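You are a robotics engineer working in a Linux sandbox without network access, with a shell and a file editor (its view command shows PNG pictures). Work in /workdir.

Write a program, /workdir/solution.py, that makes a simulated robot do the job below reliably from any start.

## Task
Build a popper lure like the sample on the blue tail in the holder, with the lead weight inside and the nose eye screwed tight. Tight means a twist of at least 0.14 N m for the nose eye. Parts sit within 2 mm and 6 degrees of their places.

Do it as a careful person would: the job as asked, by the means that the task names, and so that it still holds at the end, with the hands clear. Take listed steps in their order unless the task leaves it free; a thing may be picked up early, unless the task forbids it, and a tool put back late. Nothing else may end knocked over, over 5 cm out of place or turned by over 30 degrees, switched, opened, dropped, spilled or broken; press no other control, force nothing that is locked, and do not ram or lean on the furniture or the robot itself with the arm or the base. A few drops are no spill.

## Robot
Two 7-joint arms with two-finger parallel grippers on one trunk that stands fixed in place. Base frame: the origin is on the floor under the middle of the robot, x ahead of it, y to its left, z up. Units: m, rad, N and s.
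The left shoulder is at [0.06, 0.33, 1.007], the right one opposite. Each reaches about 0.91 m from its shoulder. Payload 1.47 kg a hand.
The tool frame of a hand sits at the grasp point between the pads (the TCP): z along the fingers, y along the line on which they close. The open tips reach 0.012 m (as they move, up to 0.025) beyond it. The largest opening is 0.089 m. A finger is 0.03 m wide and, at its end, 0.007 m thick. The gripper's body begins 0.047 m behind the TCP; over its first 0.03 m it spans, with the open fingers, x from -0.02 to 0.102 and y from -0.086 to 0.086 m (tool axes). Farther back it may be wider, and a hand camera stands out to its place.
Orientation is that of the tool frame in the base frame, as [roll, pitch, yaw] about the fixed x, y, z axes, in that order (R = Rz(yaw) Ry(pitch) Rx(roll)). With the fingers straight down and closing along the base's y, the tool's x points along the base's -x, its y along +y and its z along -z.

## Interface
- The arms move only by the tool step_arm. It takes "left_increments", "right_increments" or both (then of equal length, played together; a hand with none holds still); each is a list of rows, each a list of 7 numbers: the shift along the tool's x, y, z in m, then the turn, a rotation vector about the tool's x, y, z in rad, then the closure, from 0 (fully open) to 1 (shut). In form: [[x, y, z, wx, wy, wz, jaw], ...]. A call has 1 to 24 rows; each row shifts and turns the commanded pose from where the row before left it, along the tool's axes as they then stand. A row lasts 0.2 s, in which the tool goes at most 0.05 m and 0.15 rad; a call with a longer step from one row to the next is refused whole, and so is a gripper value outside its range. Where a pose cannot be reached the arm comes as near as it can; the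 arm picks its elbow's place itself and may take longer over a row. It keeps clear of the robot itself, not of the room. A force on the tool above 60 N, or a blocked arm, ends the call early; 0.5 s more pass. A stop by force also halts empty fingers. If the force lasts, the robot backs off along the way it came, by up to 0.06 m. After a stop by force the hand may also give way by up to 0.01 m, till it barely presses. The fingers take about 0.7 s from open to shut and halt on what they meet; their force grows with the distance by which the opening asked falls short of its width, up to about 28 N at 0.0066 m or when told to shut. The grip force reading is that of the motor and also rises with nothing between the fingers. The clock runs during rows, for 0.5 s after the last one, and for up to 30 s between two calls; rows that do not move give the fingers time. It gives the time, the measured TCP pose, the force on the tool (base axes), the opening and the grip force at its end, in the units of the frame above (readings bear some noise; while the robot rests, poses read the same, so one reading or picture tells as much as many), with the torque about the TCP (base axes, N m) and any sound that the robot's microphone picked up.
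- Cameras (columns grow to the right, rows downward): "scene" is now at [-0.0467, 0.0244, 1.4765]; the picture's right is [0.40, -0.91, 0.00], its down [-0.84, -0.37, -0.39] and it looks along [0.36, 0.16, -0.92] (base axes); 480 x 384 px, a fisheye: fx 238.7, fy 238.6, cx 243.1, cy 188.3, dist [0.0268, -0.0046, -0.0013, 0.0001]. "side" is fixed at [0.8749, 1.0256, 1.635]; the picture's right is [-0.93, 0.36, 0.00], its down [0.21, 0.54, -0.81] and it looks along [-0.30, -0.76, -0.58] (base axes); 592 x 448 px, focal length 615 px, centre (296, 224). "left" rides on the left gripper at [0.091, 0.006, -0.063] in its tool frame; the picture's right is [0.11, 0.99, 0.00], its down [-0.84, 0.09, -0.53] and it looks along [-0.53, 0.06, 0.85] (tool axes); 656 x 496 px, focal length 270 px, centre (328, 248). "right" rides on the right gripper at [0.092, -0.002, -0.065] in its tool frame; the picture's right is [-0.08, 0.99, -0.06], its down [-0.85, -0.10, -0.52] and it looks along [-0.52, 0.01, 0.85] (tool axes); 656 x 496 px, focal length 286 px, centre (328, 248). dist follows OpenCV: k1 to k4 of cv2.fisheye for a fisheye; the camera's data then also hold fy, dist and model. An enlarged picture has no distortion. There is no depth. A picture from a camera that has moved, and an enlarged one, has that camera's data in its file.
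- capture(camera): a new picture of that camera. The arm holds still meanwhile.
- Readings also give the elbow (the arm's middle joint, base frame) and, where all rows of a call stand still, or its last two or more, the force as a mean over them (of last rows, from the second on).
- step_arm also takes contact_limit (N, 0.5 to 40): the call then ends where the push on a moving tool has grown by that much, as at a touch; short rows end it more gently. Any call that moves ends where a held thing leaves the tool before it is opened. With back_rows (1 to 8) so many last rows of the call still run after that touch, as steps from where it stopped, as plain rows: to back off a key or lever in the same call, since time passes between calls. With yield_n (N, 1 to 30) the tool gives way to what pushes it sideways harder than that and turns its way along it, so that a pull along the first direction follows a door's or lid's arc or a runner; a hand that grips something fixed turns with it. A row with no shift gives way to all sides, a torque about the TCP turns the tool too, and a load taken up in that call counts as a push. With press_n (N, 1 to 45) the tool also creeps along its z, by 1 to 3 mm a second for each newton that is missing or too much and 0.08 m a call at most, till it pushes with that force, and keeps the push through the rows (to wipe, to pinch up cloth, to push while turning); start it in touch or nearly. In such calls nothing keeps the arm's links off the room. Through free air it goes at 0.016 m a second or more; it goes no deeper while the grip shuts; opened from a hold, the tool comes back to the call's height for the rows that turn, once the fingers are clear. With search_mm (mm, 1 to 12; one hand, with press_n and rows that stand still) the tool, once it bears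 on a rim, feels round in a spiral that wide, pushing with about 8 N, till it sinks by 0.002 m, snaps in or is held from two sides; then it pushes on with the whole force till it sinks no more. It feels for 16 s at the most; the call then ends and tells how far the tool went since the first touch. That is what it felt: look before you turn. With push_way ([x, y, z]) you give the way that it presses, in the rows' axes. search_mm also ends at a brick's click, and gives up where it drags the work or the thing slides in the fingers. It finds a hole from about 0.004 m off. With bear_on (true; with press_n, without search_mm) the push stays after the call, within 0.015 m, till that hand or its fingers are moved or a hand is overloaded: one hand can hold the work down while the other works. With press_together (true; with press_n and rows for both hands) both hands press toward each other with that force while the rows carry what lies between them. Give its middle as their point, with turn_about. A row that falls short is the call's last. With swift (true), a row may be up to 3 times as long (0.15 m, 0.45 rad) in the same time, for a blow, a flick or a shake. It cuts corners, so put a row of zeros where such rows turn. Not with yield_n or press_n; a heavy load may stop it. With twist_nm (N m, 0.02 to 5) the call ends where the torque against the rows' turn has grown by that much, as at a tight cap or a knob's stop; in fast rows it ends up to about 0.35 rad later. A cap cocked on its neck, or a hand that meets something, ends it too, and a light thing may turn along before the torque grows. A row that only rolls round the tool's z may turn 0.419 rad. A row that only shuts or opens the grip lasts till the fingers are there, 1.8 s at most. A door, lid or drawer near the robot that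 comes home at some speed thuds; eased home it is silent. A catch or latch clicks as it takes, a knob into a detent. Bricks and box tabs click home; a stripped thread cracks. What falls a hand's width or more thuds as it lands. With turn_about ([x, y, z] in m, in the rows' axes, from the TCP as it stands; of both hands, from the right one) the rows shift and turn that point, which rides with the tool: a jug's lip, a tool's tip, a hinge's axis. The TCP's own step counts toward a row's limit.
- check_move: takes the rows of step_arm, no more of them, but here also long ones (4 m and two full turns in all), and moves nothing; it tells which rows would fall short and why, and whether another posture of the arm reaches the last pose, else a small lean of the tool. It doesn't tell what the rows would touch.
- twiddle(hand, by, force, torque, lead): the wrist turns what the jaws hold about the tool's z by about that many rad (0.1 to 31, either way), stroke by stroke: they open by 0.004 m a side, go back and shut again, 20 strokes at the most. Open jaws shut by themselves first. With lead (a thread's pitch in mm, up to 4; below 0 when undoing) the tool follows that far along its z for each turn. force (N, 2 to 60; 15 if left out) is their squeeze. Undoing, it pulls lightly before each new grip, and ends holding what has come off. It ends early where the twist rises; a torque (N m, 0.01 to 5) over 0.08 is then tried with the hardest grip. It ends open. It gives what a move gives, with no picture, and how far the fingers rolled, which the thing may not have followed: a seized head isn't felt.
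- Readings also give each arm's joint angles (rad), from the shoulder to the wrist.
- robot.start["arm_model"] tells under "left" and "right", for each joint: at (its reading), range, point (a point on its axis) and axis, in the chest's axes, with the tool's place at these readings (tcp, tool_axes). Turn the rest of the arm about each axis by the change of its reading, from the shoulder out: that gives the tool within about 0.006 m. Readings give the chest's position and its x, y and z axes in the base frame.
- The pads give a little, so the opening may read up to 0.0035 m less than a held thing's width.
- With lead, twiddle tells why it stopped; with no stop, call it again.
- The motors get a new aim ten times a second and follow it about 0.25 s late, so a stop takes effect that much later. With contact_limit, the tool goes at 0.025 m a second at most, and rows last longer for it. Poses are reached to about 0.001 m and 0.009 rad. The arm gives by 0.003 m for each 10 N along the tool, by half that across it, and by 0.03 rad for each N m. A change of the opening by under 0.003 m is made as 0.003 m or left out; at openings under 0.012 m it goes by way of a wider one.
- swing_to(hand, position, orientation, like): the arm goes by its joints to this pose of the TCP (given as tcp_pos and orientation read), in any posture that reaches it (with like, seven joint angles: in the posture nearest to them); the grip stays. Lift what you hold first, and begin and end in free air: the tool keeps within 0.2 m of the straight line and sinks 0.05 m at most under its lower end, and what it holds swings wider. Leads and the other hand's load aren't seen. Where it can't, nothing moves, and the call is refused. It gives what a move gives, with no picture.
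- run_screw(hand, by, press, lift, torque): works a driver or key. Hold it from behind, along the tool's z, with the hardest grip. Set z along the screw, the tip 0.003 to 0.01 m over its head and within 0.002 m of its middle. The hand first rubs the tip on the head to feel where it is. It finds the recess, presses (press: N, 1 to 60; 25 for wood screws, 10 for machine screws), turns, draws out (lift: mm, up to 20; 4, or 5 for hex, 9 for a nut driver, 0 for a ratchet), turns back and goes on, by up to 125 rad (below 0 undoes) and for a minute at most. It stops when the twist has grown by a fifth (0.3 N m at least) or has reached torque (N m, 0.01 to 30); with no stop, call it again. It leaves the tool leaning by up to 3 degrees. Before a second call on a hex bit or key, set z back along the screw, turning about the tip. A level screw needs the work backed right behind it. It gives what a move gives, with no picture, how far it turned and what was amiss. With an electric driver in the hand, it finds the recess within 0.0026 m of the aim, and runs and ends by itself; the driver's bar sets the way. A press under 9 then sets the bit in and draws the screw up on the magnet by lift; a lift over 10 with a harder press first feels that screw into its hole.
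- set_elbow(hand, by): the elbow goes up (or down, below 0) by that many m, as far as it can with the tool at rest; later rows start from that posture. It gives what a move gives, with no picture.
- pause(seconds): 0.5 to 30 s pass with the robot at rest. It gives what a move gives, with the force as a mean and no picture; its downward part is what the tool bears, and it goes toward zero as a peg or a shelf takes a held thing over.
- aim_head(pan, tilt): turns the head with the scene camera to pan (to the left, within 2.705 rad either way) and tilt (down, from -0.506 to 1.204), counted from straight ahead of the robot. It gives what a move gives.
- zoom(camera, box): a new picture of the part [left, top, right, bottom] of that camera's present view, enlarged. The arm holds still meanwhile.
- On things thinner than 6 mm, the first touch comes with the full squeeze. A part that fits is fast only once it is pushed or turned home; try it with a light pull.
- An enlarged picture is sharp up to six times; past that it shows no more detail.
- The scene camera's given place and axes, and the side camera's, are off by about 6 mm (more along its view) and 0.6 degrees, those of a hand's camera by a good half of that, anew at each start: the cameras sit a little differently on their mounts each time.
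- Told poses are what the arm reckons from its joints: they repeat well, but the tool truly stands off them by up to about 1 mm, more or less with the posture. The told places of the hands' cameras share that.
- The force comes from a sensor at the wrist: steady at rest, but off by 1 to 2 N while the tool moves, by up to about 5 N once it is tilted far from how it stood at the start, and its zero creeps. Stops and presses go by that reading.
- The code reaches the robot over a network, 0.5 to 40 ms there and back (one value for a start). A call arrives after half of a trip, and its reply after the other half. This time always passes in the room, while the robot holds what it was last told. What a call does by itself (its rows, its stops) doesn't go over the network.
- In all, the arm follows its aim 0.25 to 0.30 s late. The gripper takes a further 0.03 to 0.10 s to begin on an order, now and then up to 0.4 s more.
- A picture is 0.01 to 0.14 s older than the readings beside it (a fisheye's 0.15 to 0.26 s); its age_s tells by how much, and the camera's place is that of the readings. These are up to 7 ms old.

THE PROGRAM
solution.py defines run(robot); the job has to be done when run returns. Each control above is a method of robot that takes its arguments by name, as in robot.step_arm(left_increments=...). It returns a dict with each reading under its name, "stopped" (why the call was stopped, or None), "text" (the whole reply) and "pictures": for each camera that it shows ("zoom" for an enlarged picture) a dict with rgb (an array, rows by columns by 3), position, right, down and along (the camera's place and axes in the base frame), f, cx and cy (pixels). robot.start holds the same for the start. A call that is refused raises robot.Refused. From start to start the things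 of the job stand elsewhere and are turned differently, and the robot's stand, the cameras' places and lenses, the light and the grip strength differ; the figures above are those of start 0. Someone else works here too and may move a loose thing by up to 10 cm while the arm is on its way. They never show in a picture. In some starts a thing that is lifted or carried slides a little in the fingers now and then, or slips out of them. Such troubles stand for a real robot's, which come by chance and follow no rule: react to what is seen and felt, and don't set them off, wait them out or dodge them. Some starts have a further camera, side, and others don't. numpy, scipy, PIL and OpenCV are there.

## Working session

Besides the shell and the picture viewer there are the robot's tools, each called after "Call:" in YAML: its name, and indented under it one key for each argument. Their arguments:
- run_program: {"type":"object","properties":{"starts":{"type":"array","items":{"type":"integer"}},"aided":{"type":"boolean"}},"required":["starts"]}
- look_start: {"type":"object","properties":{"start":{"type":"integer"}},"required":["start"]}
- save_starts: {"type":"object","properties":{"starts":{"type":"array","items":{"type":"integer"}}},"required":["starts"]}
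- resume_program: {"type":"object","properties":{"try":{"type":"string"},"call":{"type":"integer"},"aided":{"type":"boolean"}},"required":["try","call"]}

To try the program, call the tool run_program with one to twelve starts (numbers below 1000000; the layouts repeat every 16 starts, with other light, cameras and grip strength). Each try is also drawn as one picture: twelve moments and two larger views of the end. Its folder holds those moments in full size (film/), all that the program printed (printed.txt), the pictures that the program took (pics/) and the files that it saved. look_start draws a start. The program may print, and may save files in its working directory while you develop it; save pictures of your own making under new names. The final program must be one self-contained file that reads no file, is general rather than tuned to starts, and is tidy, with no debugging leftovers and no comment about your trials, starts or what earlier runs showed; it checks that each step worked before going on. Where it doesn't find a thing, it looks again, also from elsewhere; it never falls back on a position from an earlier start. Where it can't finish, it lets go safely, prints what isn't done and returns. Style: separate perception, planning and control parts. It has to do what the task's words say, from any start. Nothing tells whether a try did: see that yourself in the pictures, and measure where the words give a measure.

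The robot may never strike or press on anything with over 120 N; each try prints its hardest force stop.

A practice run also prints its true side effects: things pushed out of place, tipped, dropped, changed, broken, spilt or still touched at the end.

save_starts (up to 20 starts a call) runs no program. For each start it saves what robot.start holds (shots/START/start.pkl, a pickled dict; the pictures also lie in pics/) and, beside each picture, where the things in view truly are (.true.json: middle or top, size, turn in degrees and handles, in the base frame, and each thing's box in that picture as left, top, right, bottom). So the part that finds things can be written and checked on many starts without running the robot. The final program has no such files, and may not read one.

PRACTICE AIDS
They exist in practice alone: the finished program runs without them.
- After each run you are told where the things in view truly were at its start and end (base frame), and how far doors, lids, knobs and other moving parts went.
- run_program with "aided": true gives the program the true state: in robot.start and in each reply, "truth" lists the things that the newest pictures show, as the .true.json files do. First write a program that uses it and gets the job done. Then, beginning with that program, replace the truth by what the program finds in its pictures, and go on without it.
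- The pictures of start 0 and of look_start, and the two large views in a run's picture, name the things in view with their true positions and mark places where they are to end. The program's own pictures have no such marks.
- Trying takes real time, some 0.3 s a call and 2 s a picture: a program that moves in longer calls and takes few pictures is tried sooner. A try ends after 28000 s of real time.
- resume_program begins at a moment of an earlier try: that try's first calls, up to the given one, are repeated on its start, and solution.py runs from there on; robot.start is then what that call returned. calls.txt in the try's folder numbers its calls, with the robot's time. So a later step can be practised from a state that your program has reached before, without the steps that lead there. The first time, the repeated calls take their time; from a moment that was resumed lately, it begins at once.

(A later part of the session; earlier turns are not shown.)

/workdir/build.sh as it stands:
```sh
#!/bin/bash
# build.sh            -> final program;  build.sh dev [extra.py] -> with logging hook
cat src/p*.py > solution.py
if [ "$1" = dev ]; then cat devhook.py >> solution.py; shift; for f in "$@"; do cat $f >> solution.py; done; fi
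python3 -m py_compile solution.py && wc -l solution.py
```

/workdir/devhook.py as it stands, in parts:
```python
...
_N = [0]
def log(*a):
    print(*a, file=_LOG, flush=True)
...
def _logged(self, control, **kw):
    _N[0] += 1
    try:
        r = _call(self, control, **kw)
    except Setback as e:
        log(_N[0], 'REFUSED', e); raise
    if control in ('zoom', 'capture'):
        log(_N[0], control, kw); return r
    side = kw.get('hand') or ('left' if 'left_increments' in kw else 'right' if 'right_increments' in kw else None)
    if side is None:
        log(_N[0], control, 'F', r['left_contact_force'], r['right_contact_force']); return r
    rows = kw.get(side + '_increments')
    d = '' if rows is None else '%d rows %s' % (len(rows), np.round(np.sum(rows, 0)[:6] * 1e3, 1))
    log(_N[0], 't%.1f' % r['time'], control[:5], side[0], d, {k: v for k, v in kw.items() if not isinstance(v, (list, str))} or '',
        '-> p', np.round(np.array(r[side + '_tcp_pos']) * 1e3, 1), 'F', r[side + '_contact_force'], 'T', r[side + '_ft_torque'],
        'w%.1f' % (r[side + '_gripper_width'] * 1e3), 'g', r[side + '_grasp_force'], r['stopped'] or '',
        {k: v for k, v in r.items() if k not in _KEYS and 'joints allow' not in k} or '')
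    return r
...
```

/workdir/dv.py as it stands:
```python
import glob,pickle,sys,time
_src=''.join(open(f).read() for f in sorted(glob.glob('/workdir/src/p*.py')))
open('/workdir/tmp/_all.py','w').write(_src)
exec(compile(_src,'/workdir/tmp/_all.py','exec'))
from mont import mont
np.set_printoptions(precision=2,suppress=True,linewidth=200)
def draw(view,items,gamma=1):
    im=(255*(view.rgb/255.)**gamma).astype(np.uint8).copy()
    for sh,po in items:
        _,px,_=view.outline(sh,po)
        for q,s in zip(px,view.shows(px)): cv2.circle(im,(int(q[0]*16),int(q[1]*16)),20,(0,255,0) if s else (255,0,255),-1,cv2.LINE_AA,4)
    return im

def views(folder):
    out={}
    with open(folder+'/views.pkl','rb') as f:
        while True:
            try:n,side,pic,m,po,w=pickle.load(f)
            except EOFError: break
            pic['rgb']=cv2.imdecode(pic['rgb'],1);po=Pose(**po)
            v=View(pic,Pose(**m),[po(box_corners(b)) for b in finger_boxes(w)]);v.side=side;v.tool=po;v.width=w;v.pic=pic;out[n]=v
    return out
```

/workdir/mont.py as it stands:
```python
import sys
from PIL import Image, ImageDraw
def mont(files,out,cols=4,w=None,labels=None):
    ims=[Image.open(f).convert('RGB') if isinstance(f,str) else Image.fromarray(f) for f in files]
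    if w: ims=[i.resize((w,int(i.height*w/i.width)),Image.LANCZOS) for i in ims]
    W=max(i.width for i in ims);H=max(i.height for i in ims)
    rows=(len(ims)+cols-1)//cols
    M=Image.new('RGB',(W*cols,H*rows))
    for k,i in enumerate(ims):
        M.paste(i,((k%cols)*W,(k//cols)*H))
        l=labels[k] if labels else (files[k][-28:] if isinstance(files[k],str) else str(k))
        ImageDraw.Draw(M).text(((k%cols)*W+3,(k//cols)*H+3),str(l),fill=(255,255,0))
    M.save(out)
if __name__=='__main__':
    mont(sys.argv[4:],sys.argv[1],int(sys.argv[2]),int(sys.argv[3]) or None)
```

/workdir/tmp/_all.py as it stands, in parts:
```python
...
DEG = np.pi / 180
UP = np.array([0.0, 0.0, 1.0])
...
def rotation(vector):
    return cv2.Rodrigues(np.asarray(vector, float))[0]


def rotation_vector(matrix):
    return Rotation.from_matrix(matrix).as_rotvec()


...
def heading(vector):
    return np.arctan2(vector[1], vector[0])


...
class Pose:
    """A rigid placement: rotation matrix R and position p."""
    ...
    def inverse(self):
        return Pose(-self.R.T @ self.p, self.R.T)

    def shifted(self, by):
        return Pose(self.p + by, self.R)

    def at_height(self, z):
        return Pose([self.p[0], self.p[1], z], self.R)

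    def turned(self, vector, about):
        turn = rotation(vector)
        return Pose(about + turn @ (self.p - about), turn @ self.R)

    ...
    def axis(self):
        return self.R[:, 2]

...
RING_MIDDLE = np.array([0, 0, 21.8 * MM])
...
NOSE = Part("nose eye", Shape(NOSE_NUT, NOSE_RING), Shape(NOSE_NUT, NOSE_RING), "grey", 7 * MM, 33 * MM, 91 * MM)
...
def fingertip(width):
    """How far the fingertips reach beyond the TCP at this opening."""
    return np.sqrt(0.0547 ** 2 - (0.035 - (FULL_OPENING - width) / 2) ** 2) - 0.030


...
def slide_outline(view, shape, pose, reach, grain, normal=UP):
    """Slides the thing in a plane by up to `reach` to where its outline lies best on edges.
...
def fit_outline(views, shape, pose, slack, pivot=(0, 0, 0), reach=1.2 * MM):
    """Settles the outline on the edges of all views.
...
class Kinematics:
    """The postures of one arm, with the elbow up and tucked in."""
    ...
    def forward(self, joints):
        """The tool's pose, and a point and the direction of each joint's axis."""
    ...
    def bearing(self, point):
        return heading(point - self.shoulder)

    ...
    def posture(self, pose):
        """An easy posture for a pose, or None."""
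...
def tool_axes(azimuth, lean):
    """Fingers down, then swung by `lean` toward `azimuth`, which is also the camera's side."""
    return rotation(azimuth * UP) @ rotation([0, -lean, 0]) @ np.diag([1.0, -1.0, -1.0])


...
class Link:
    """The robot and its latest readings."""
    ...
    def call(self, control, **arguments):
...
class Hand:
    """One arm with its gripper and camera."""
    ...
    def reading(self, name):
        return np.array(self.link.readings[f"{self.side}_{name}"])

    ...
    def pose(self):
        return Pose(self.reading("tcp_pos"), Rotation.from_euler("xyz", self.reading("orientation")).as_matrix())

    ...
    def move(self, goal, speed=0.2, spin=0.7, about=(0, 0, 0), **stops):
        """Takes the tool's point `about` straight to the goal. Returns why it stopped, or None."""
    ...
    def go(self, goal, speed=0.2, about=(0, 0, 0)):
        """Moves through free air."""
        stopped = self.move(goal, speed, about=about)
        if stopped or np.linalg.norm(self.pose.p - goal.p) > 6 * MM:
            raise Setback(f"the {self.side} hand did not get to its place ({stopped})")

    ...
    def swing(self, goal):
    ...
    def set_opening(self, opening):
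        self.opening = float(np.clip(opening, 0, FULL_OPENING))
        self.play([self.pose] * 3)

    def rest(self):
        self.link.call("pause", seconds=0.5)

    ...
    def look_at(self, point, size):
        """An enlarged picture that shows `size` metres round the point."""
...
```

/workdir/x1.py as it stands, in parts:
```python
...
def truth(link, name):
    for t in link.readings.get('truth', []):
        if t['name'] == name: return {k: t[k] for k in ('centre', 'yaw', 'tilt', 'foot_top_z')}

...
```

View /workdir/tmp/a.png

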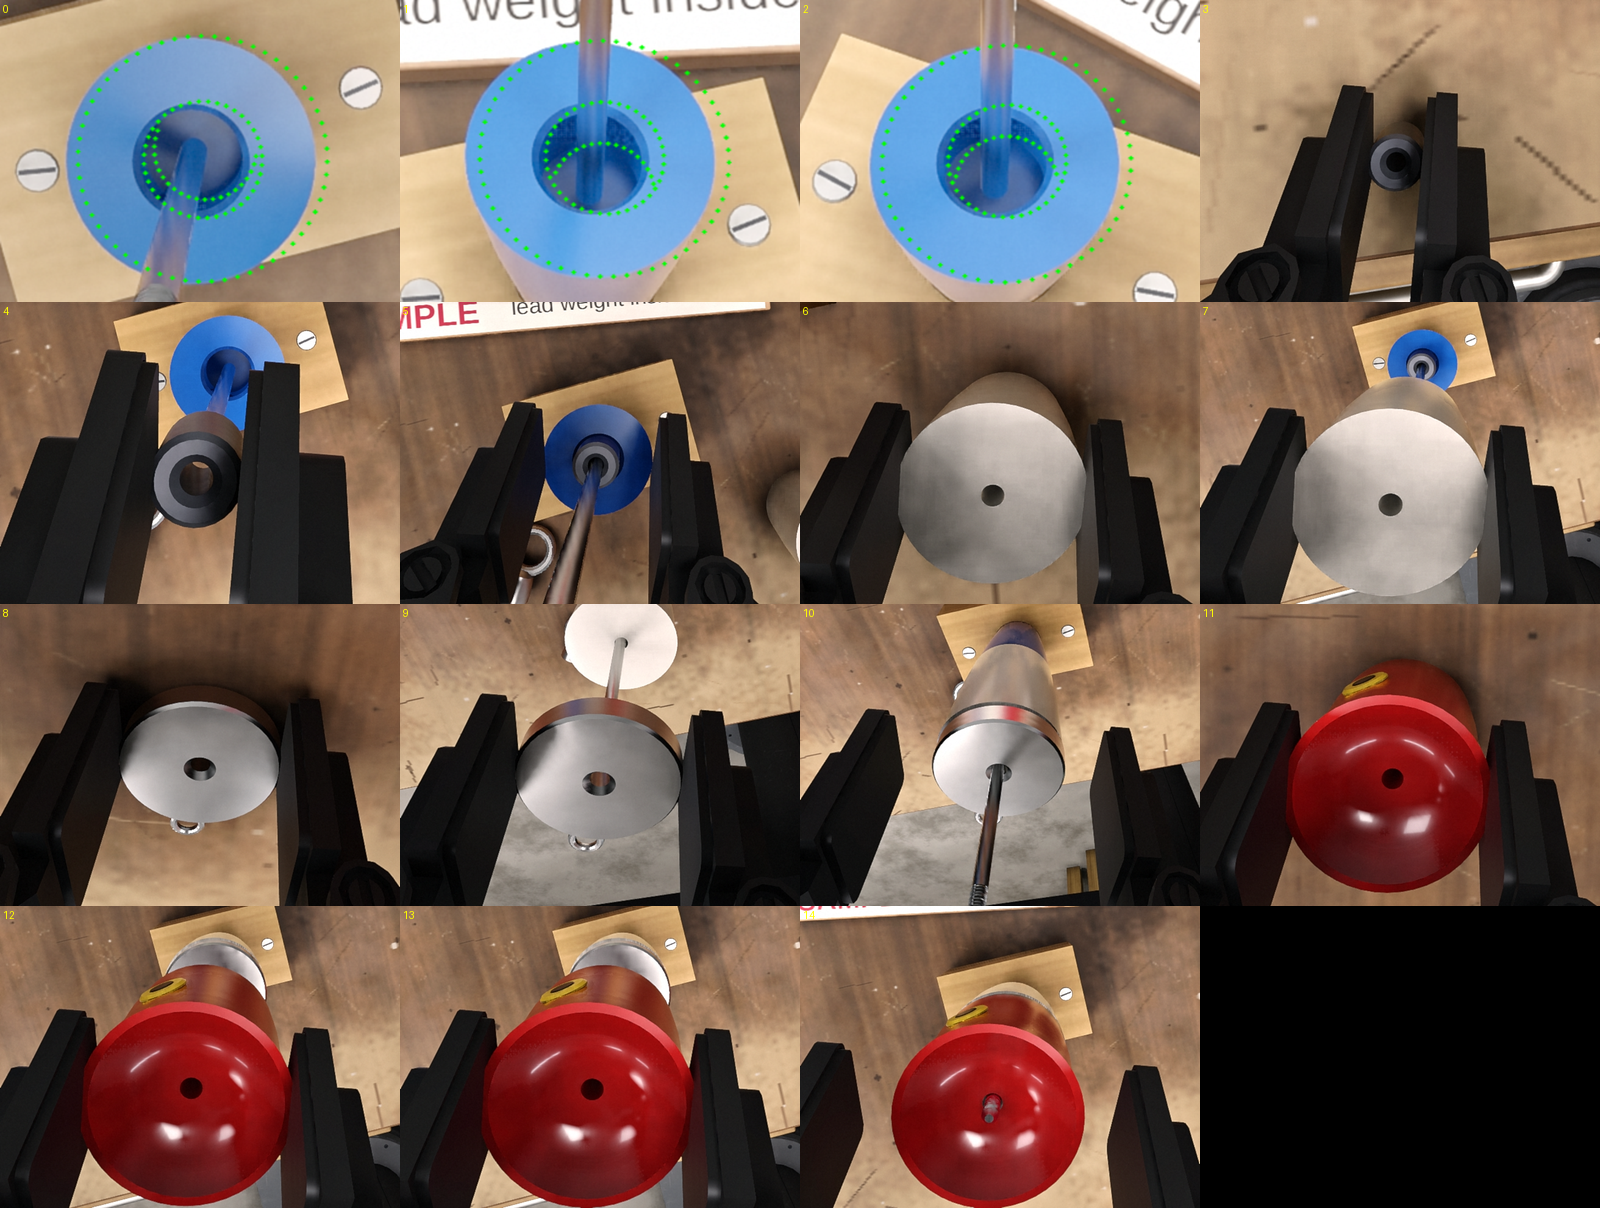

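```bash
cd /workdir && python3 - <<'E'
from dv import *
st=pickle.load(open('shots/0/start.pkl','rb'))
K={h:Kinematics(st['arm_model'][h],Pose(st['chest position'],np.array(st['chest axes']).T)) for h in('left','right')}
def sv(k,q):
    t,p,a=k.forward(q);return np.linalg.svd(np.c_[np.cross(a,t.p-p),.3*a])[1][-1]
for h,P in(('left',(.684,.125,.99)),('right',(.733,.02,.99)),('right',(.62,-.065,.99)),('left',(.62,.08,.99))):
  k=K[h];P=np.array(P);print(h,P)
  for lean in(25,36,60,80,100):
    row=''
    for daz in(-75,-60,-45,-20,0,20,45,60,75):
        R=tool_axes(k.bearing(P)+daz*DEG,lean*DEG);q=k.posture(Pose(P-.02*R[:,2],R))
        row+=' ------------------' if q is None else ' [%4.1f %4.1f %4.1f %2.0f]'%(*q[4:],sv(k,q)*1e3)
    print('%3d'%lean,row)
S,T=pickle.load(open('runs/007_start0/state.pkl','rb'))
open('xs.py','w').write('\nfrom numpy import array\nSTATE=%r\nT=%r\n'%([({k:v.tolist() for k,v in m.items()},a.tolist(),b.tolist()) for m,a,b in S],{k:v for k,v in T.items() if k=='nose eye'}))
E
cat > x2.py <<'E'

def restore(robot, n):
    link = Link(robot); _N[0] = n
    link.readings['arm_model'] = ARM_MODEL
    pics = {}
    for s in ('left', 'right'): pics.update(link.call('capture', camera=s)['pictures'])
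    link.call('pause', seconds=.5); link.readings['pictures'] = pics
    H = Hand(link, 'left'), Hand(link, 'right')
    for h, (m, tip, top) in zip(H, STATE):
        h.mount, h.tip, h.top = Pose(**m), np.array(tip), np.array(top)
        h.opening = 0 if h.reading('grasp_force') > 5 else h.width
    return link, *H

def grab_eye(h, P, flip):
    link = h.link; w = .0224
    az = heading(P.axis) + flip * np.pi; g = np.array([.008 if flip else -.008, 0, fingertip(w) - .003])
    grasp = Pose(P(RING_MIDDLE) - tool_axes(az, 0) @ g, tool_axes(az, 0))
    h.swing(grasp.at_height(h.tip[2] + .05)); h.opening = .032
    h.go(grasp.shifted([0, 0, .03])); h.rest()
    v = h.look_at(P(RING_MIDDLE * .7), .05)
    sc, Q = slide_outline(v, NOSE.shape, P, .006, .0003); su, Q = fit_outline([v], NOSE.shape, Q, [.002, .002, 0, 0, 0, .1], RING_MIDDLE, reach=.0006)
    log('fit', sc, su, (Q.p - P.p) * 1e3, (Q.yaw - P.yaw) / DEG); P = Q
    az = heading(P.axis) + flip * np.pi
    grasp = Pose(P(RING_MIDDLE) - tool_axes(az, 0) @ g, tool_axes(az, 0))
    h.go(grasp.shifted([0, 0, .004]), .1)
    h.move(grasp.shifted([0, 0, -.004]), .004, contact_limit=2)
    log('touch', (h.pose.p[2] - fingertip(h.width) - h.tip[2]) * 1e3)
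    h.go(grasp, .02)
    h.set_opening(0); h.rest()
    v = h.look_at(P(RING_MIDDLE * .7), .05)
    su, Q = fit_outline([v], NOSE.shape, P, [.002, .002, .0003, .05, .05, .05], RING_MIDDLE, reach=.0008)
    log('gripped', su, (Q(RING_MIDDLE) - P(RING_MIDDLE)) * 1e3, rotation_vector(P.R.T @ Q.R) / DEG, truth(link, 'nose eye'))
    return h.pose.inverse() * Q

def run(robot):
    link, L, R = restore(robot, 177); h = L
    try:
        t = T['nose eye']; table = h.tip[2] - .173
        M = rotation([0, 0, t['yaw'] * DEG]) @ rotation([100 * DEG, 0, 0]); P = Pose(np.array([*t['centre'][:2], table + .0045]) - M @ [0, 0, .0165], M)
        G = grab_eye(h, P, 1); at = h.pose; d = np.array([-.03, .07, 0])
        h.go(at.shifted([0, 0, .015]), .05); h.go(at.shifted(d + [0, 0, .015]), .1); h.move(at.shifted(d), .02, contact_limit=3)
        h.set_opening(.032); P = P.shifted(d); h.go(h.pose.at_height(h.tip[2] + .05))
        G = grab_eye(h, P, 0)
        h.go(h.pose.at_height(h.tip[2] + .08))
        W = Pose(h.tip + [0, 0, .004], rotation([0, 0, 0])); z = (W * G.inverse()).axis
        W = W.turned(UP * (h.arm.bearing(h.tip) + 30 * DEG - heading(z)), W.p)
        h.swing((W * G.inverse()).shifted([-.02, 0, .05]))
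        h.go(W.shifted([0, 0, .004]) * G.inverse(), .05); h.rest()
        P = h.pose * G; v = h.look_at(P(RING_MIDDLE * .5), .05)
        su, Q = fit_outline([v], NOSE.shape, P, [.001, .001, .001, .05, .05, .05], RING_MIDDLE, reach=.0008)
        log('hover', su, (Q(RING_MIDDLE) - P(RING_MIDDLE)) * 1e3, rotation_vector(P.R.T @ Q.R) / DEG, truth(link, 'nose eye'), 'bottom', (Q.p - h.tip) * 1e3, Q.axis / DEG)
        G = h.pose.inverse() * Q
        log('G=Pose(%r,%r)' % (G.p.tolist(), G.R.tolist()))
    except Exception:
        log(traceback.format_exc()); print('exception')
E
python3 -c "
import pickle,numpy as np
m=pickle.load(open('shots/0/start.pkl','rb'))['arm_model']
open('xs.py','a').write('ARM_MODEL=%r\n'%{s:{k:np.array(v).tolist() for k,v in m[s].items()} for s in('left','right')})"
./build.sh dev x1.py xs.py x2.py
```

```text
left [0.68 0.12 0.99]
 25  [ 0.4  1.4 -1.6 70] [ 0.4  1.2 -1.3 86] [ 0.4  1.0 -1.1 96] [ 0.2  0.8 -0.5 105] [ 0.0  0.7 -0.0 109] [-0.2  0.8  0.5 105] [-0.4  1.0  1.1 96] [-0.4  1.2  1.3 86] [-0.4  1.4  1.6 70]
 36  [ 0.6  1.4 -1.7 77] [ 0.7  1.1 -1.5 96] [ 0.7  0.9 -1.3 105] [ 0.5  0.5 -0.8 87] [ 0.0  0.4 -0.0 73] [-0.5  0.5  0.8 87] [-0.7  0.9  1.3 105] [-0.7  1.1  1.5 96] [-0.6  1.4  1.7 77]
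 60  [ 1.1  1.4 -2.0 90] [ 1.2  1.1 -1.9 113] [ 1.4  0.8 -1.9 111] [ 1.8  0.3 -2.0 59] ------------------ [-1.8  0.3  2.0 59] [-1.4  0.8  1.9 111] [-1.2  1.1  1.9 113] [-1.1  1.4  2.0 90]
 80  [ 1.3  1.6 -2.1 96] [ 1.5  1.4 -2.2 123] [ 1.8  1.1 -2.3 131] [ 2.4  0.7 -2.6 102] [ 0.0 -1.0 -0.0 102] [-2.4  0.7  2.6 102] [-1.8  1.1  2.3 131] [-1.5  1.4  2.2 123] [-1.3  1.6  2.1 96]
100  [ 1.6  1.8 -2.2 96] [ 1.8  1.6 -2.4 127] [ 2.0  1.5 -2.6 145] [-0.6 -1.5  0.2 132] [ 0.0 -1.5 -0.0 150] [ 0.6 -1.5 -0.2 132] [-2.0  1.5  2.6 145] [-1.8  1.6  2.4 127] [-1.6  1.8  2.2 96]
right [0.73 0.02 0.99]
 25  ------------------ ------------------ ------------------ [-0.2  1.0  0.5 61] [ 0.0  0.9 -0.0 67] [ 0.2  1.0 -0.5 61] ------------------ ------------------ ------------------
 36  ------------------ ------------------ [-0.6  1.0  1.2 65] [-0.4  0.6  0.6 89] [ 0.0  0.5 -0.0 97] [ 0.4  0.6 -0.6 89] [ 0.6  1.0 -1.2 65] ------------------ ------------------
 60  ------------------ [-1.1  1.2  1.7 70] [-1.2  0.9  1.7 96] [-1.5  0.3  1.7 59] [-0.0 -0.2  0.0 53] [ 1.5  0.3 -1.7 59] [ 1.2  0.9 -1.7 95] [ 1.1  1.2 -1.7 69] ------------------
 80  ------------------ [-1.5  1.3  2.0 83] [-1.7  1.0  2.2 111] [-2.3  0.6  2.5 90] [-0.0 -0.8  0.0 94] [ 2.3  0.6 -2.5 91] [ 1.7  1.0 -2.2 111] [ 1.5  1.3 -2.0 83] ------------------
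100  ------------------ [-1.8  1.5  2.2 84] [-2.0  1.3  2.4 120] [ 0.6 -1.2 -0.3 98] [-0.0 -1.2  0.0 134] [-0.6 -1.2  0.3 98] [ 2.0  1.3 -2.4 120] [ 1.8  1.5 -2.2 83] ------------------
right [ 0.62 -0.07  0.99]
 25  [-0.5  1.3  1.6 88] [-0.5  1.1  1.4 99] [-0.4  0.9  1.1 107] [-0.2  0.7  0.6 111] [ 0.0  0.7 -0.0 110] [ 0.2  0.7 -0.6 111] [ 0.4  0.9 -1.1 107] [ 0.5  1.1 -1.4 99] [ 0.5  1.3 -1.6 88]
 36  [-0.7  1.3  1.7 94] [-0.7  1.1  1.6 107] [-0.7  0.8  1.4 111] [-0.5  0.5  0.8 81] [ 0.0  0.3 -0.0 65] [ 0.5  0.5 -0.8 81] [ 0.7  0.8 -1.4 111] [ 0.7  1.1 -1.6 107] [ 0.7  1.3 -1.7 94]
 60  [-1.1  1.4  2.0 104] [-1.2  1.1  2.0 121] [-1.4  0.9  2.0 114] [-1.8  0.3  2.0 60] ------------------ [ 1.8  0.3 -2.0 60] [ 1.4  0.9 -2.0 114] [ 1.2  1.1 -2.0 121] [ 1.1  1.4 -2.0 104]
 80  [-1.3  1.6  2.2 110] [-1.5  1.4  2.3 131] [-1.8  1.1  2.4 135] [-2.4  0.8  2.6 103] [-0.0 -1.1  0.0 103] [ 2.4  0.8 -2.6 103] [ 1.8  1.1 -2.4 135] [ 1.5  1.4 -2.3 131] [ 1.3  1.6 -2.2 110]
100  [-1.6  1.8  2.3 112] [-1.7  1.7  2.5 135] [-2.0  1.5  2.6 148] [ 0.6 -1.5 -0.1 139] ------------------ [-0.6 -1.5  0.1 139] [ 2.0  1.5 -2.6 148] [ 1.7  1.7 -2.5 135] [ 1.6  1.8 -2.3 112]
left [0.62 0.08 0.99]
 25  [ 0.5  1.3 -1.6 91] [ 0.5  1.1 -1.4 101] [ 0.4  0.9 -1.1 108] [ 0.3  0.7 -0.6 112] [ 0.0  0.7 -0.0 108] [-0.3  0.7  0.6 112] [-0.4  0.9  1.1 108] [-0.5  1.1  1.4 101] [-0.5  1.3  1.6 91]
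 36  [ 0.7  1.3 -1.8 96] [ 0.7  1.1 -1.6 109] [ 0.7  0.8 -1.4 112] [ 0.5  0.5 -0.8 80] [ 0.0  0.3 -0.0 63] [-0.5  0.5  0.8 80] [-0.7  0.8  1.4 112] [-0.7  1.1  1.6 109] [-0.7  1.3  1.8 96]
 60  [ 1.1  1.4 -2.0 107] [ 1.2  1.1 -2.0 122] [ 1.4  0.9 -2.0 115] [ 1.8  0.3 -2.0 60] ------------------ [-1.8  0.3  2.0 60] [-1.4  0.9  2.0 115] [-1.2  1.1  2.0 122] [-1.1  1.4  2.0 107]
 80  [ 1.3  1.6 -2.2 112] [ 1.5  1.4 -2.3 132] [ 1.8  1.1 -2.4 136] [ 2.4  0.8 -2.6 103] [ 0.0 -1.1 -0.0 103] [-2.4  0.8  2.6 103] [-1.8  1.1  2.4 136] [-1.5  1.4  2.3 132] [-1.3  1.6  2.2 112]
100  [ 1.6  1.8 -2.3 114] [ 1.7  1.7 -2.5 137] [ 2.0  1.5 -2.6 148] [ 2.5  1.3 -2.9 143] ------------------ [-2.5  1.3  2.9 143] [-2.0  1.5  2.6 148] [-1.7  1.7  2.5 137] [-1.6  1.8  2.3 114]
797 solution.py
```

Call:
resume_program:
  try: "007_start0"
  call: 177
  aided: true

```text
start 0: the program ran to its end; ended at 187 s after 5 calls; force stops 0; side effects: popper head is still touched; picture: runs/008_start0/film.png
truly, at the start (base frame, m): lead weight middle [0.562, 0.246, 0.812], turned -33.0 degrees; white lure body middle [0.62, 0.04, 0.825], turned 171.0 degrees; silver hook collar middle [0.639, 0.351, 0.806], turned 175.0 degrees; red lure head middle [0.732, 0.314, 0.826], turned -65.0 degrees; nose eye middle [0.633, 0.176, 0.807], turned 55.0 degrees; blue lure tail middle [0.684, 0.125, 0.89], turned -89.0 degrees
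truly, at the end (base frame, m): lead weight middle [0.685, 0.125, 0.874], turned -47.0 degrees; white lure body middle [0.686, 0.125, 0.897], turned 159.0 degrees; silver hook collar middle [0.682, 0.127, 0.924], turned 155.0 degrees; red lure head middle [0.687, 0.126, 0.952], turned -81.0 degrees; nose eye middle [0.633, 0.176, 0.807], turned 55.0 degrees; blue lure tail middle [0.686, 0.125, 0.89], turned -88.0 degrees; lure sample middle [0.769, 0.133, 0.827], turned -99.0 degrees; tackle drawer middle [0.677, 0.246, 0.683], slid to 0.0453 (shut 0.0, open 0.32); large lead pyramid sinker middle [0.575, 0.273, 0.676], turned 82.0 degrees; blue tub lid middle [0.91, 0.266, 0.859], turned -89.0 degrees; white rinse tub middle [0.91, 0.266, 0.832], turned -89.0 degrees; measuring jug middle [0.904, 0.039, 0.875], turned 148.0 degrees; degreaser bottle middle [1.047, 0.266, 0.937], turned -57.0 degrees; degreaser bottle trigger middle [1.027, 0.297, 1.027], turned to -0.0 degrees (shut 0.0, open 20.0)
truly, parts that move: tackle drawer slides from 0 (shut) to 320 (open) mm: 45.3 at the start, 45.3 to 45.3 on the way, 45.3 at the end; degreaser bottle trigger turns from 0 (shut) to 20 (open) degrees: -0 at the start, -0 to -0 on the way, -0 at the end
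exception
```

```bash
cd /workdir && cat > lg.sh <<'E'
#!/bin/bash
grep -v ' zoom ' runs/$1/log.txt | sed -e 's/  */ /g' -e 's/\[ /[/g' -e 's/ \]/]/g' -e 's/, /,/g' -e "s/'//g" | cut -c1-${2:-250}
E
chmod +x lg.sh; ./lg.sh 008_start0
```

```text
178 capture {camera: left}
179 capture {camera: right}
180 pause F [0.9,1.7,0.7] [-2.1,-0.3,0.1]
181 t185.7 swing l -> p [643.9 168.6 1024.8] F [-0.3,0.1,0.4] T [0.0,-0.06,0.0] w62.7 g 0.0 
182 t187.2 step_ l 5 rows [-0.2 -0.1 167.3 -0.4 -2. 0.3] -> p [654.1 165.2 891.5] F [-5.9,2.9,39.6] T [-1.37,-1.09,-0.14] w31.9 g 0.1 
Traceback (most recent call last):
 File "solution.py",line 782,in run
 G = grab_eye(h,P,1); at = h.pose; d = np.array([-.03,.07,0])
 File "solution.py",line 761,in grab_eye
 h.go(grasp.shifted([0,0,.03])); h.rest()
 ~~~~^^^^^^^^^^^^^^^^^^^^^^^^^^^^
 File "solution.py",line 566,in go
 raise Setback(f"the {self.side} hand did not get to its place ({stopped})")
<run_path>.Setback: the left hand did not get to its place (None)
```

View /workdir/runs/008_start0/film.png

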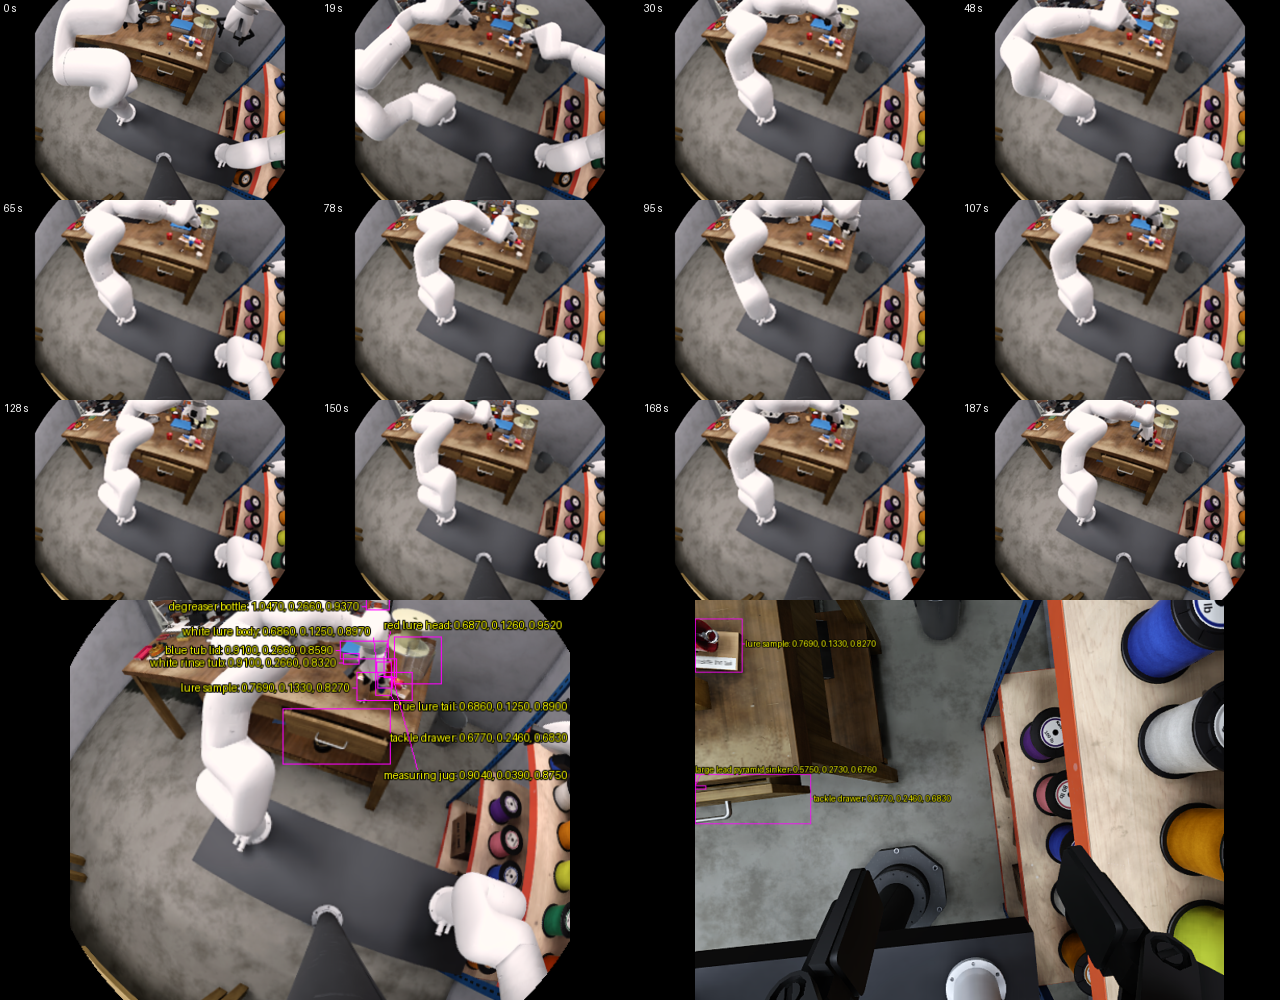

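```bash
cd /workdir && python3 - <<'E'
s=open('x2.py').read()
s=s.replace("tool_axes(az, 0)","tool_axes(az, -25 * DEG * flip)").replace("[.008 if flip else -.008, 0, fingertip(w) - .003]","[.012 if flip else -.008, 0, fingertip(w) - .003]")
open('x2.py','w').write(s)
E
./build.sh dev x1.py xs.py x2.py
```

```text
797 solution.py
```

Call:
resume_program:
  try: "007_start0"
  call: 177
  aided: true

```text
start 0: the program ran to its end; ended at 222 s after 33 calls; force stops 0; side effects: popper eye is still touched; picture: runs/009_start0/film.png
truly, at the start (base frame, m): lead weight middle [0.562, 0.246, 0.812], turned -33.0 degrees; white lure body middle [0.62, 0.04, 0.825], turned 171.0 degrees; silver hook collar middle [0.639, 0.351, 0.806], turned 175.0 degrees; red lure head middle [0.732, 0.314, 0.826], turned -65.0 degrees; nose eye middle [0.633, 0.176, 0.807], turned 55.0 degrees; blue lure tail middle [0.684, 0.125, 0.89], turned -89.0 degrees
truly, at the end (base frame, m): white lure body middle [0.684, 0.125, 0.898], turned 160.0 degrees; silver hook collar middle [0.679, 0.127, 0.924], turned 155.0 degrees; red lure head middle [0.684, 0.125, 0.952], turned -80.0 degrees; nose eye middle [0.683, 0.125, 1.0], turned 105.0 degrees; blue lure tail middle [0.684, 0.125, 0.89], turned -88.0 degrees; lure sample middle [0.769, 0.133, 0.827], turned -99.0 degrees; measuring jug middle [0.904, 0.039, 0.875], turned 148.0 degrees; blue tub lid middle [0.91, 0.266, 0.859], turned -89.0 degrees; white rinse tub middle [0.91, 0.266, 0.832], turned -89.0 degrees; tackle drawer middle [0.677, 0.246, 0.683], slid to 0.0453 (shut 0.0, open 0.32); degreaser bottle trigger middle [1.027, 0.297, 1.027], turned to -0.0 degrees (shut 0.0, open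 20.0); degreaser bottle middle [1.047, 0.266, 0.937], turned -57.0 degrees
truly, parts that move: tackle drawer slides from 0 (shut) to 320 (open) mm: 45.3 at the start, 45.3 to 45.3 on the way, 45.3 at the end; degreaser bottle trigger turns from 0 (shut) to 20 (open) degrees: -0 at the start, -0 to -0 on the way, -0 at the end
```

```bash
cd /workdir && ./lg.sh 009_start0 400; python3 - <<'E'
from dv import *
V=views('runs/009_start0')
mont([v.rgb for v in V.values()],'tmp/a.png',3,500)
E
```

```text
178 capture {camera: left}
179 capture {camera: right}
180 pause F [0.8,1.8,0.7] [-1.9,-0.4,0.0]
181 t185.4 swing l -> p [639.2 171.8 1026.] F [0.3,1.4,1.2] T [-0.15,0.1,-0.09] w62.7 g 0.0 
182 t187.0 step_ l 5 rows [70.4 -0.3 149.7 1.7 -0.3 0.2] -> p [637.9 172.2 860.4] F [0.1,1.3,1.3] T [-0.14,0.06,-0.08] w31.9 g 0.2 
183 pause F [0.3,1.2,1.0] [-1.6,-0.4,0.3]
fit 0.48989132 0.7586206896551724 [0.01 -1.03 0.] 0.1681779963647901
185 t189.0 step_ l 2 rows [9.5 -0.2 23.9 0.5 -0.3 -2.4] -> p [639.5 170.8 835.] F [0.4,1.1,1.0] T [-0.12,0.1,-0.09] w31.9 g 0.1 
186 t190.9 step_ l 11 rows [4.3 -0.2 7.3 0.5 -0.3 -2.4] {contact_limit: 2} -> p [638.8 171.1 831.1] F [0.4,1.3,1.7] T [-0.14,0.09,-0.08] w31.9 g 0.1 stopped in row 7 (left hand): the force on the tool changed by as much as was asked; the commanded pose now lies on the rows line,as far along as the tool got {stopped in row 7 (left hand): "the force on the tool changed by as much as was asked; the c
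touch -168.48387325861702
187 t191.6 step_ l 1 rows [0.3 -0.1 0.5 0.5 -0.3 -2.4] -> p [638.9 171.1 831.1] F [0.3,1.2,3.1] T [-0.14,0.13,-0.09] w31.9 g 0.3 
188 t193.0 step_ l 3 rows [0. 0. 0. 0. 0. 0.] -> p [639.6 171.8 831.6] F [1.2,2.4,3.8] T [-0.08,0.07,-0.08] w22.4 g 28.1 
189 pause F [1.3,2.4,3.8] [-1.7,-0.5,0.1]
gripped 0.3488372093023256 [0.48 0.31 0.05] [-0.41 1.19 0.31] {centre: [0.633,0.176,0.807],yaw: 56.0,tilt: 100,foot_top_z: [0.797,0.817]}
191 t194.9 step_ l 2 rows [-6.3 -0. -13.6 0. 0. 0.] -> p [638.3 171. 845.3] F [0.4,1.2,0.8] T [-0.13,0.1,-0.09] w22.4 g 28.0 
192 t196.3 step_ l 4 rows [57.7 41.5 -28.2 -2.4 -2. -0.9] -> p [609.1 240.9 846.4] F [0.2,0.9,1.1] T [-0.1,0.07,-0.08] w22.4 g 27.9 
193 t197.6 step_ l 4 rows [6.4 1. 13.3 -2. 3. -0.] {contact_limit: 3} -> p [610.2 243.3 831.9] F [0.3,1.2,1.0] T [-0.12,0.08,-0.09] w22.4 g 27.8 
194 t198.9 step_ l 3 rows [0. 0. 0. 0. 0. 0.] -> p [610.1 243.3 831.8] F [0.4,1.4,1.2] T [-0.14,0.11,-0.1] w31.9 g 0.0 
195 t200.4 step_ l 5 rows [-81.7 -1. -175.4 0. 0. 0.] -> p [608.6 243.1 1024.8] F [0.4,1.2,0.6] T [-0.14,0.08,-0.08] w31.9 g 0.1 
196 t204.4 swing l -> p [613.5 238.2 1025.1] F [-0.3,-0.2,0.4] T [0.02,-0.06,-0.01] w31.9 g 0.1 
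197 t205.9 step_ l 5 rows [0.1 -0.7 167.6 3.6 -0. 1.9] -> p [614.7 239.3 858.2] F [-0.5,-0.1,0.4] T [0.01,-0.08,-0.01] w31.9 g 0.1 
198 pause F [-0.4,0.0,0.4] [-1.5,-0.4,0.0]
fit 0.5334331 0.6546184738955824 [0.06 1.88 0.] 0.596938881518864
200 t207.9 step_ l 2 rows [-1. -0.9 26.8 -3.6 -0. -15.6] -> p [613.9 240.4 831.8] F [-0.4,0.0,0.4] T [0.0,-0.06,0.0] w31.9 g 0.0 
201 t209.8 step_ l 11 rows [0.1 -0.2 8.3 -1.6 2. 1.4] {contact_limit: 2} -> p [614.2 240.2 827.2] F [-0.2,0.1,0.6] T [-0.02,-0.06,-0.01] w31.9 g 0.1 stopped in row 7 (left hand): the force on the tool changed by as much as was asked; the commanded pose now lies on the rows line,as far along as the tool got {stopped in row 7 (left hand): "the force on the tool changed by as much as was asked; the c
touch -172.38387325861692
202 t210.5 step_ l 1 rows [-0.3 -0.2 -0.3 -1.6 2. 1.4] -> p [613.9 240.3 827.3] F [-0.5,0.0,0.6] T [-0.01,-0.09,-0.01] w31.9 g 0.1 
203 t212.0 step_ l 3 rows [0. 0. 0. 0. 0. 0.] -> p [613.8 240.6 827.6] F [-0.2,0.7,1.6] T [0.02,-0.08,0.0] w22.4 g 28.2 
204 pause F [-0.1,0.8,1.5] [-1.5,-0.4,0.0]
gripped 0.757201646090535 [0.21 -0.23 0.05] [-0.49 1.29 2.1] {centre: [0.603,0.247,0.807],yaw: 57.0,tilt: 100,foot_top_z: [0.797,0.817]}
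206 t214.8 step_ l 6 rows [1.1 0.6 -227.7 0. 0. 0.] -> p [613.8 240.6 1054.4] F [-0.1,0.1,-0.1] T [-0.02,-0.03,-0.01] w22.4 g 28.2 
207 t219.3 swing l -> p [642.2 119.6 1054.6] F [1.0,4.3,2.7] T [0.03,0.36,-0.61] w22.4 g 27.9 
208 t220.8 step_ l 5 rows [-48.3 4.7 11.3 0.6 -3.9 -1.] -> p [662.1 121. 1008.8] F [0.8,3.9,2.7] T [0.0,0.38,-0.55] w22.4 g 28.2 
209 pause F [0.8,4.0,2.8] [-1.8,-0.3,0.1]
hover 0.6188524590163934 [-0.41 -0.34 -0.21] [0.33 0.5 -0.46] {centre: [0.683,0.125,1.0],yaw: 105.0,tilt: 1,foot_top_z: [0.983,1.016]} bottom [-0.72 0.05 7.76] [0.53 0.67 57.29]
G=Pose([-0.029199066981250854,0.0007301552066026917,0.017352261252084],[[-0.024395945118730753,0.175897195798116,0.9841062007589033],[-0.999049295378562,0.031286821000735036,-0.03035852821310306],[-0.03612953453010004,-0.9839112314340285,0.1749666979530994]])
```

View /workdir/tmp/a.png

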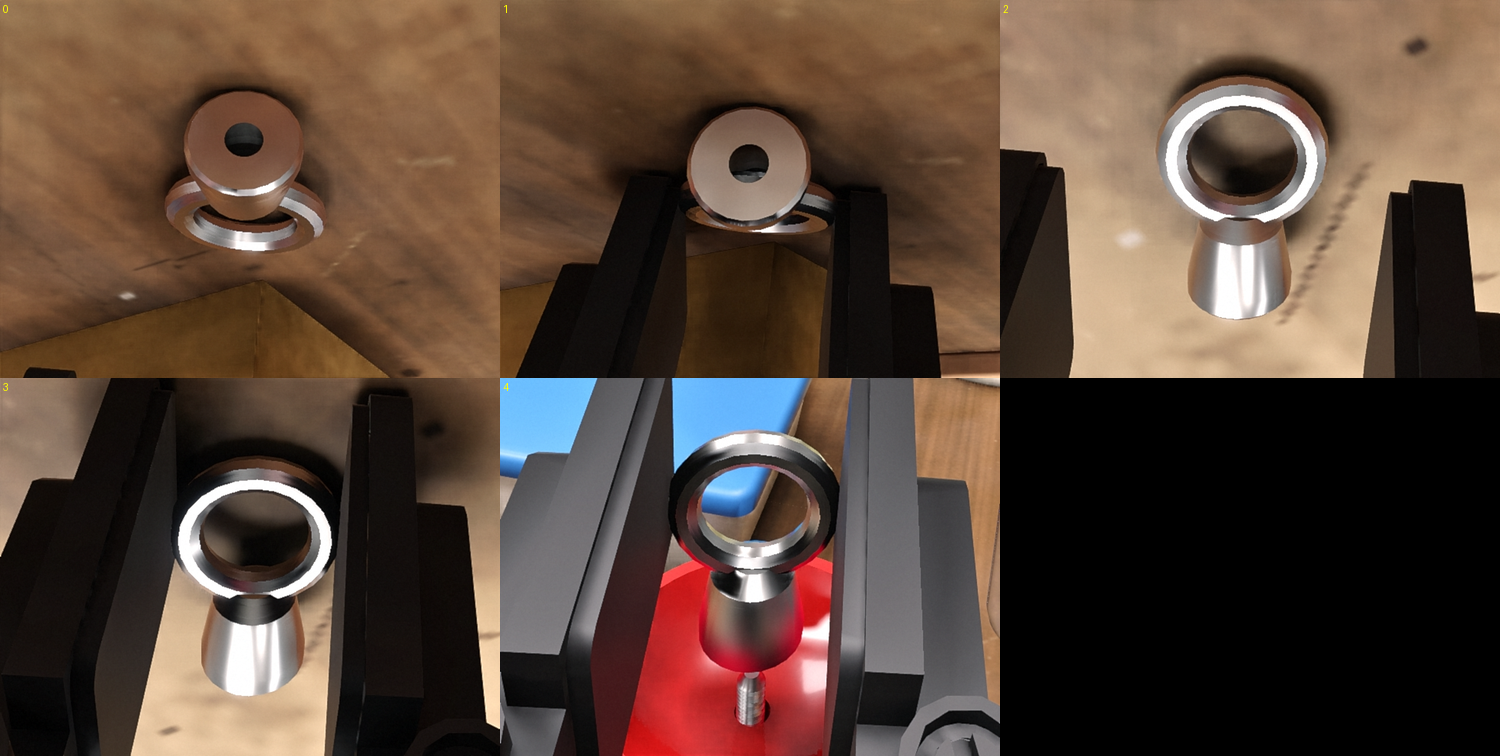

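```bash
cd /workdir
sed -i "s/r\['stopped'\] or '',/(r['stopped'] or '')[:90],/; s/and 'joints allow' not in k}/and 'joints allow' not in k and 'stopped in' not in k}/" devhook.py
grep '^G=' runs/009_start0/log.txt > xg.py
cat > x3.py <<'E'

def run(robot):
    link, L, R = restore(robot, 210); h = L
    try:
        p0 = R.pose
        for k in range(1, 17):
            d = p0.R.T @ np.array([.0003, .0002, .0001]); w = p0.R.T @ np.array([0, 0, .0015])
            r = robot.step_arm(right_increments=[[*d.tolist(), *w.tolist(), 0.]]); link.readings.update(r); _N[0] += 1
            log(np.array([.3, .2, .1, 1.5]) * k, (R.pose.p - p0.p) * 1e3, rotation_vector(R.pose.R @ p0.R.T) * 1e3)
        log(h.reading('joint angles'))
        def say(tag):
            h.look_at(h.tip + [0, 0, .01], .06); P = h.pose * G
            log(tag, 'bottom', (P.p - h.tip) * 1e3, P.axis[:2] / DEG, 'yaw %.0f' % (P.yaw / DEG), truth(link, 'nose eye'), h.reading('joint angles'))
        W = Pose(h.tip, rotation([0, 0, (h.pose * G).yaw]))
        h.go(W.shifted([0, 0, .002]) * G.inverse(), .02); say('over')
        h.move(W.shifted([0, 0, -.008]) * G.inverse(), .004, contact_limit=3); say('touch')
        for k in range(3):
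            h.move(h.pose.turned(-UP * 20 * DEG, h.tip), spin=.3, about=G.p); say('turned')
        h.set_opening(.036); say('open')
    except Exception:
        log(traceback.format_exc()); print('exception')
E
./build.sh dev x1.py xs.py x2.py xg.py x3.py
```

```text
819 solution.py
```

Call:
resume_program:
  try: "009_start0"
  call: 210
  aided: true

```text
start 0: the program ran to its end; ended at 244 s after 31 calls; force stops 0; side effects: the hand isn't clear of popper head; picture: runs/010_start0/film.png
truly, at the start (base frame, m): lead weight middle [0.562, 0.246, 0.812], turned -33.0 degrees; white lure body middle [0.62, 0.04, 0.825], turned 171.0 degrees; silver hook collar middle [0.639, 0.351, 0.806], turned 175.0 degrees; red lure head middle [0.732, 0.314, 0.826], turned -65.0 degrees; nose eye middle [0.633, 0.176, 0.807], turned 55.0 degrees; blue lure tail middle [0.684, 0.125, 0.89], turned -89.0 degrees
truly, at the end (base frame, m): white lure body middle [0.684, 0.125, 0.898], turned 157.0 degrees; silver hook collar middle [0.679, 0.127, 0.924], turned 152.0 degrees; red lure head middle [0.684, 0.126, 0.952], turned -83.0 degrees; nose eye middle [0.684, 0.125, 0.988], turned 78.0 degrees; blue lure tail middle [0.684, 0.125, 0.89], turned -91.0 degrees; lure sample middle [0.769, 0.133, 0.827], turned -99.0 degrees; measuring jug middle [0.904, 0.039, 0.875], turned 148.0 degrees; blue tub lid middle [0.91, 0.266, 0.859], turned -89.0 degrees; white rinse tub middle [0.91, 0.266, 0.832], turned -89.0 degrees; tackle drawer middle [0.677, 0.246, 0.683], slid to 0.0453 (shut 0.0, open 0.32); large lead pyramid sinker middle [0.575, 0.273, 0.676], turned 82.0 degrees; degreaser bottle trigger middle [1.027, 0.297, 1.027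], turned to -0.0 degrees (shut 0.0, open 20.0); degreaser bottle middle [1.047, 0.266, 0.937], turned -57.0 degrees
truly, parts that move: tackle drawer slides from 0 (shut) to 320 (open) mm: 45.3 at the start, 45.3 to 45.3 on the way, 45.3 at the end; degreaser bottle trigger turns from 0 (shut) to 20 (open) degrees: -0 at the start, -0 to -0 on the way, -0 at the end
```

```bash
cd /workdir && ./lg.sh 010_start0 300
```

```text
211 capture {camera: left}
212 capture {camera: right}
213 pause F [0.8,4.1,2.7] [-1.7,-0.4,0.1]
[0.3 0.2 0.1 1.5] [-0.1 0. 0.] [0. 0. 0.]
[0.6 0.4 0.2 3.] [0.8 0.5 0.1] [0. 0. 0.]
[0.9 0.6 0.3 4.5] [0.8 0.4 0.] [0. 0. 0.]
[1.2 0.8 0.4 6.] [0.8 0.4 0.] [-0.87 -0.01 9.5]
[1.5 1. 0.5 7.5] [2. 0.9 0.1] [-0.87 -0.01 9.5]
[1.8 1.2 0.6 9.] [1.9 0.8 0.1] [-0.87 -0.01 9.5]
[2.1 1.4 0.7 10.5] [1.9 0.8 0.1] [-0.87 -0.01 9.5]
[2.4 1.6 0.8 12.] [2.8 1.3 0.3] [-0.87 -0.01 9.5]
[2.7 1.8 0.9 13.5] [2.7 1.2 0.3] [-0.87 -0.01 9.5]
[3. 2. 1. 15.] [3.7 1.5 1.1] [0.85 2.01 18.5]
[3.3 2.2 1.1 16.5] [3.6 1.6 1.3] [0.87 0.01 18.5]
[3.6 2.4 1.2 18.] [3.6 1.6 1.3] [0.87 0.01 18.5]
[3.9 2.6 1.3 19.5] [4.1 3.2 1.2] [0.87 0.01 18.5]
[4.2 2.8 1.4 21.] [4.1 3.1 1.3] [0.87 0.01 18.5]
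[4.5 3. 1.5 22.5] [4. 3.1 1.3] [0.87 0.01 18.5]
[4.8 3.2 1.6 24.] [5. 3.2 1.1] [0.84 2.01 25.5]
[0.55 0.35 0.04 2.16 -2.33 1.29 2.66]
230 t235.4 step_ l 2 rows [-5.8 0.4 -0.3 -1.3 11.5 9.4] -> p [662.3 119.8 1003.6] F [0.8,4.3,2.8] T [0.02,0.39,-0.6] w22.4 g 27.9 
over bottom [-0.07 -0.49 2.64] [-0.04 -0.09] yaw 104 {centre: [0.684,0.125,0.994],yaw: 105.0,tilt: 0,foot_top_z: [0.978,1.011]} [0.55 0.37 0.04 2.16 -2.33 1.32 2.66]
232 t238.8 step_ l 14 rows [-10.5 -0.2 -1.7 0.5 -1.1 -1.2] {contact_limit: 3} -> p [662.4 120.6 996.6] F [1.0,4.1,3.4] T [0.01,0.32,-0.6] w22.4 g 28.2 stopped in row 14 (left hand): the force on the tool changed by as much as was asked; the 
touch bottom [0.04 0.29 -4.36] [-0.06 -0.04] yaw 104 {centre: [0.684,0.125,0.988],yaw: 105.0,tilt: 0,foot_top_z: [0.971,1.004]} [0.55 0.38 0.04 2.16 -2.34 1.33 2.67]
234 t240.6 step_ l 6 rows [-0.3 -7.7 0.3 -343.4 10.7 -61.5] -> p [661.7 127.8 996.3] F [1.1,4.5,3.6] T [0.16,0.4,-0.7] w22.4 g 28.0 
turned bottom [-0.29 -0.39 -4.58] [-0.25 0.15] yaw 84 {centre: [0.684,0.125,0.988],yaw: 84.0,tilt: 0,foot_top_z: [0.971,1.004]} [0.45 0.29 -0.03 2.29 -2.86 1.2 2.97]
236 t241.7 step_ l 6 rows [-0.2 -7.9 0. -343.3 9.9 -62.7] -> p [662.6 130. 996.5] F [1.0,5.1,3.3] T [0.35,0.42,-0.64] w22.4 g 27.9 {left hand out of reach,approached as far as the arm can: row 3 (row 3: joint 5,7 at its end (1 is at the shoulder); short by 0.002 m and 0.052 rad)}
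turned bottom [0.12 -0.7 -4.36] [-0.29 0.16] yaw 77 {centre: [0.684,0.125,0.988],yaw: 78.0,tilt: 0,foot_top_z: [0.971,1.004]} [0.32 0.27 0.03 2.3 -3.06 1.19 3.06]
238 t242.5 step_ l 6 rows [-0.2 -7.7 -0. -343.2 10.1 -63.] -> p [662.6 129.9 996.5] F [1.1,5.0,3.5] T [0.37,0.43,-0.6] w22.4 g 27.8 {left hand out of reach,approached as far as the arm can: row 1 (row 1: joint 5,7 at its end (1 is at the shoulder); short by 0.002 m and 0.052 rad)}
turned bottom [0.12 -0.8 -4.37] [-0.29 0.11] yaw 77 {centre: [0.684,0.125,0.988],yaw: 78.0,tilt: 0,foot_top_z: [0.971,1.004]} [0.32 0.27 0.03 2.3 -3.05 1.19 3.06]
240 t243.8 step_ l 3 rows [0. 0. 0. 0. 0. 0.] -> p [661.9 129.9 996.7] F [0.8,4.2,3.6] T [0.25,0.46,-0.64] w36.1 g 0.1 
open bottom [-0.66 -0.99 -4.19] [-0.24 0.1] yaw 76 {centre: [0.684,0.125,0.988],yaw: 78.0,tilt: 0,foot_top_z: [0.971,1.004]} [0.32 0.27 0.03 2.31 -3.07 1.19 3.06]
```

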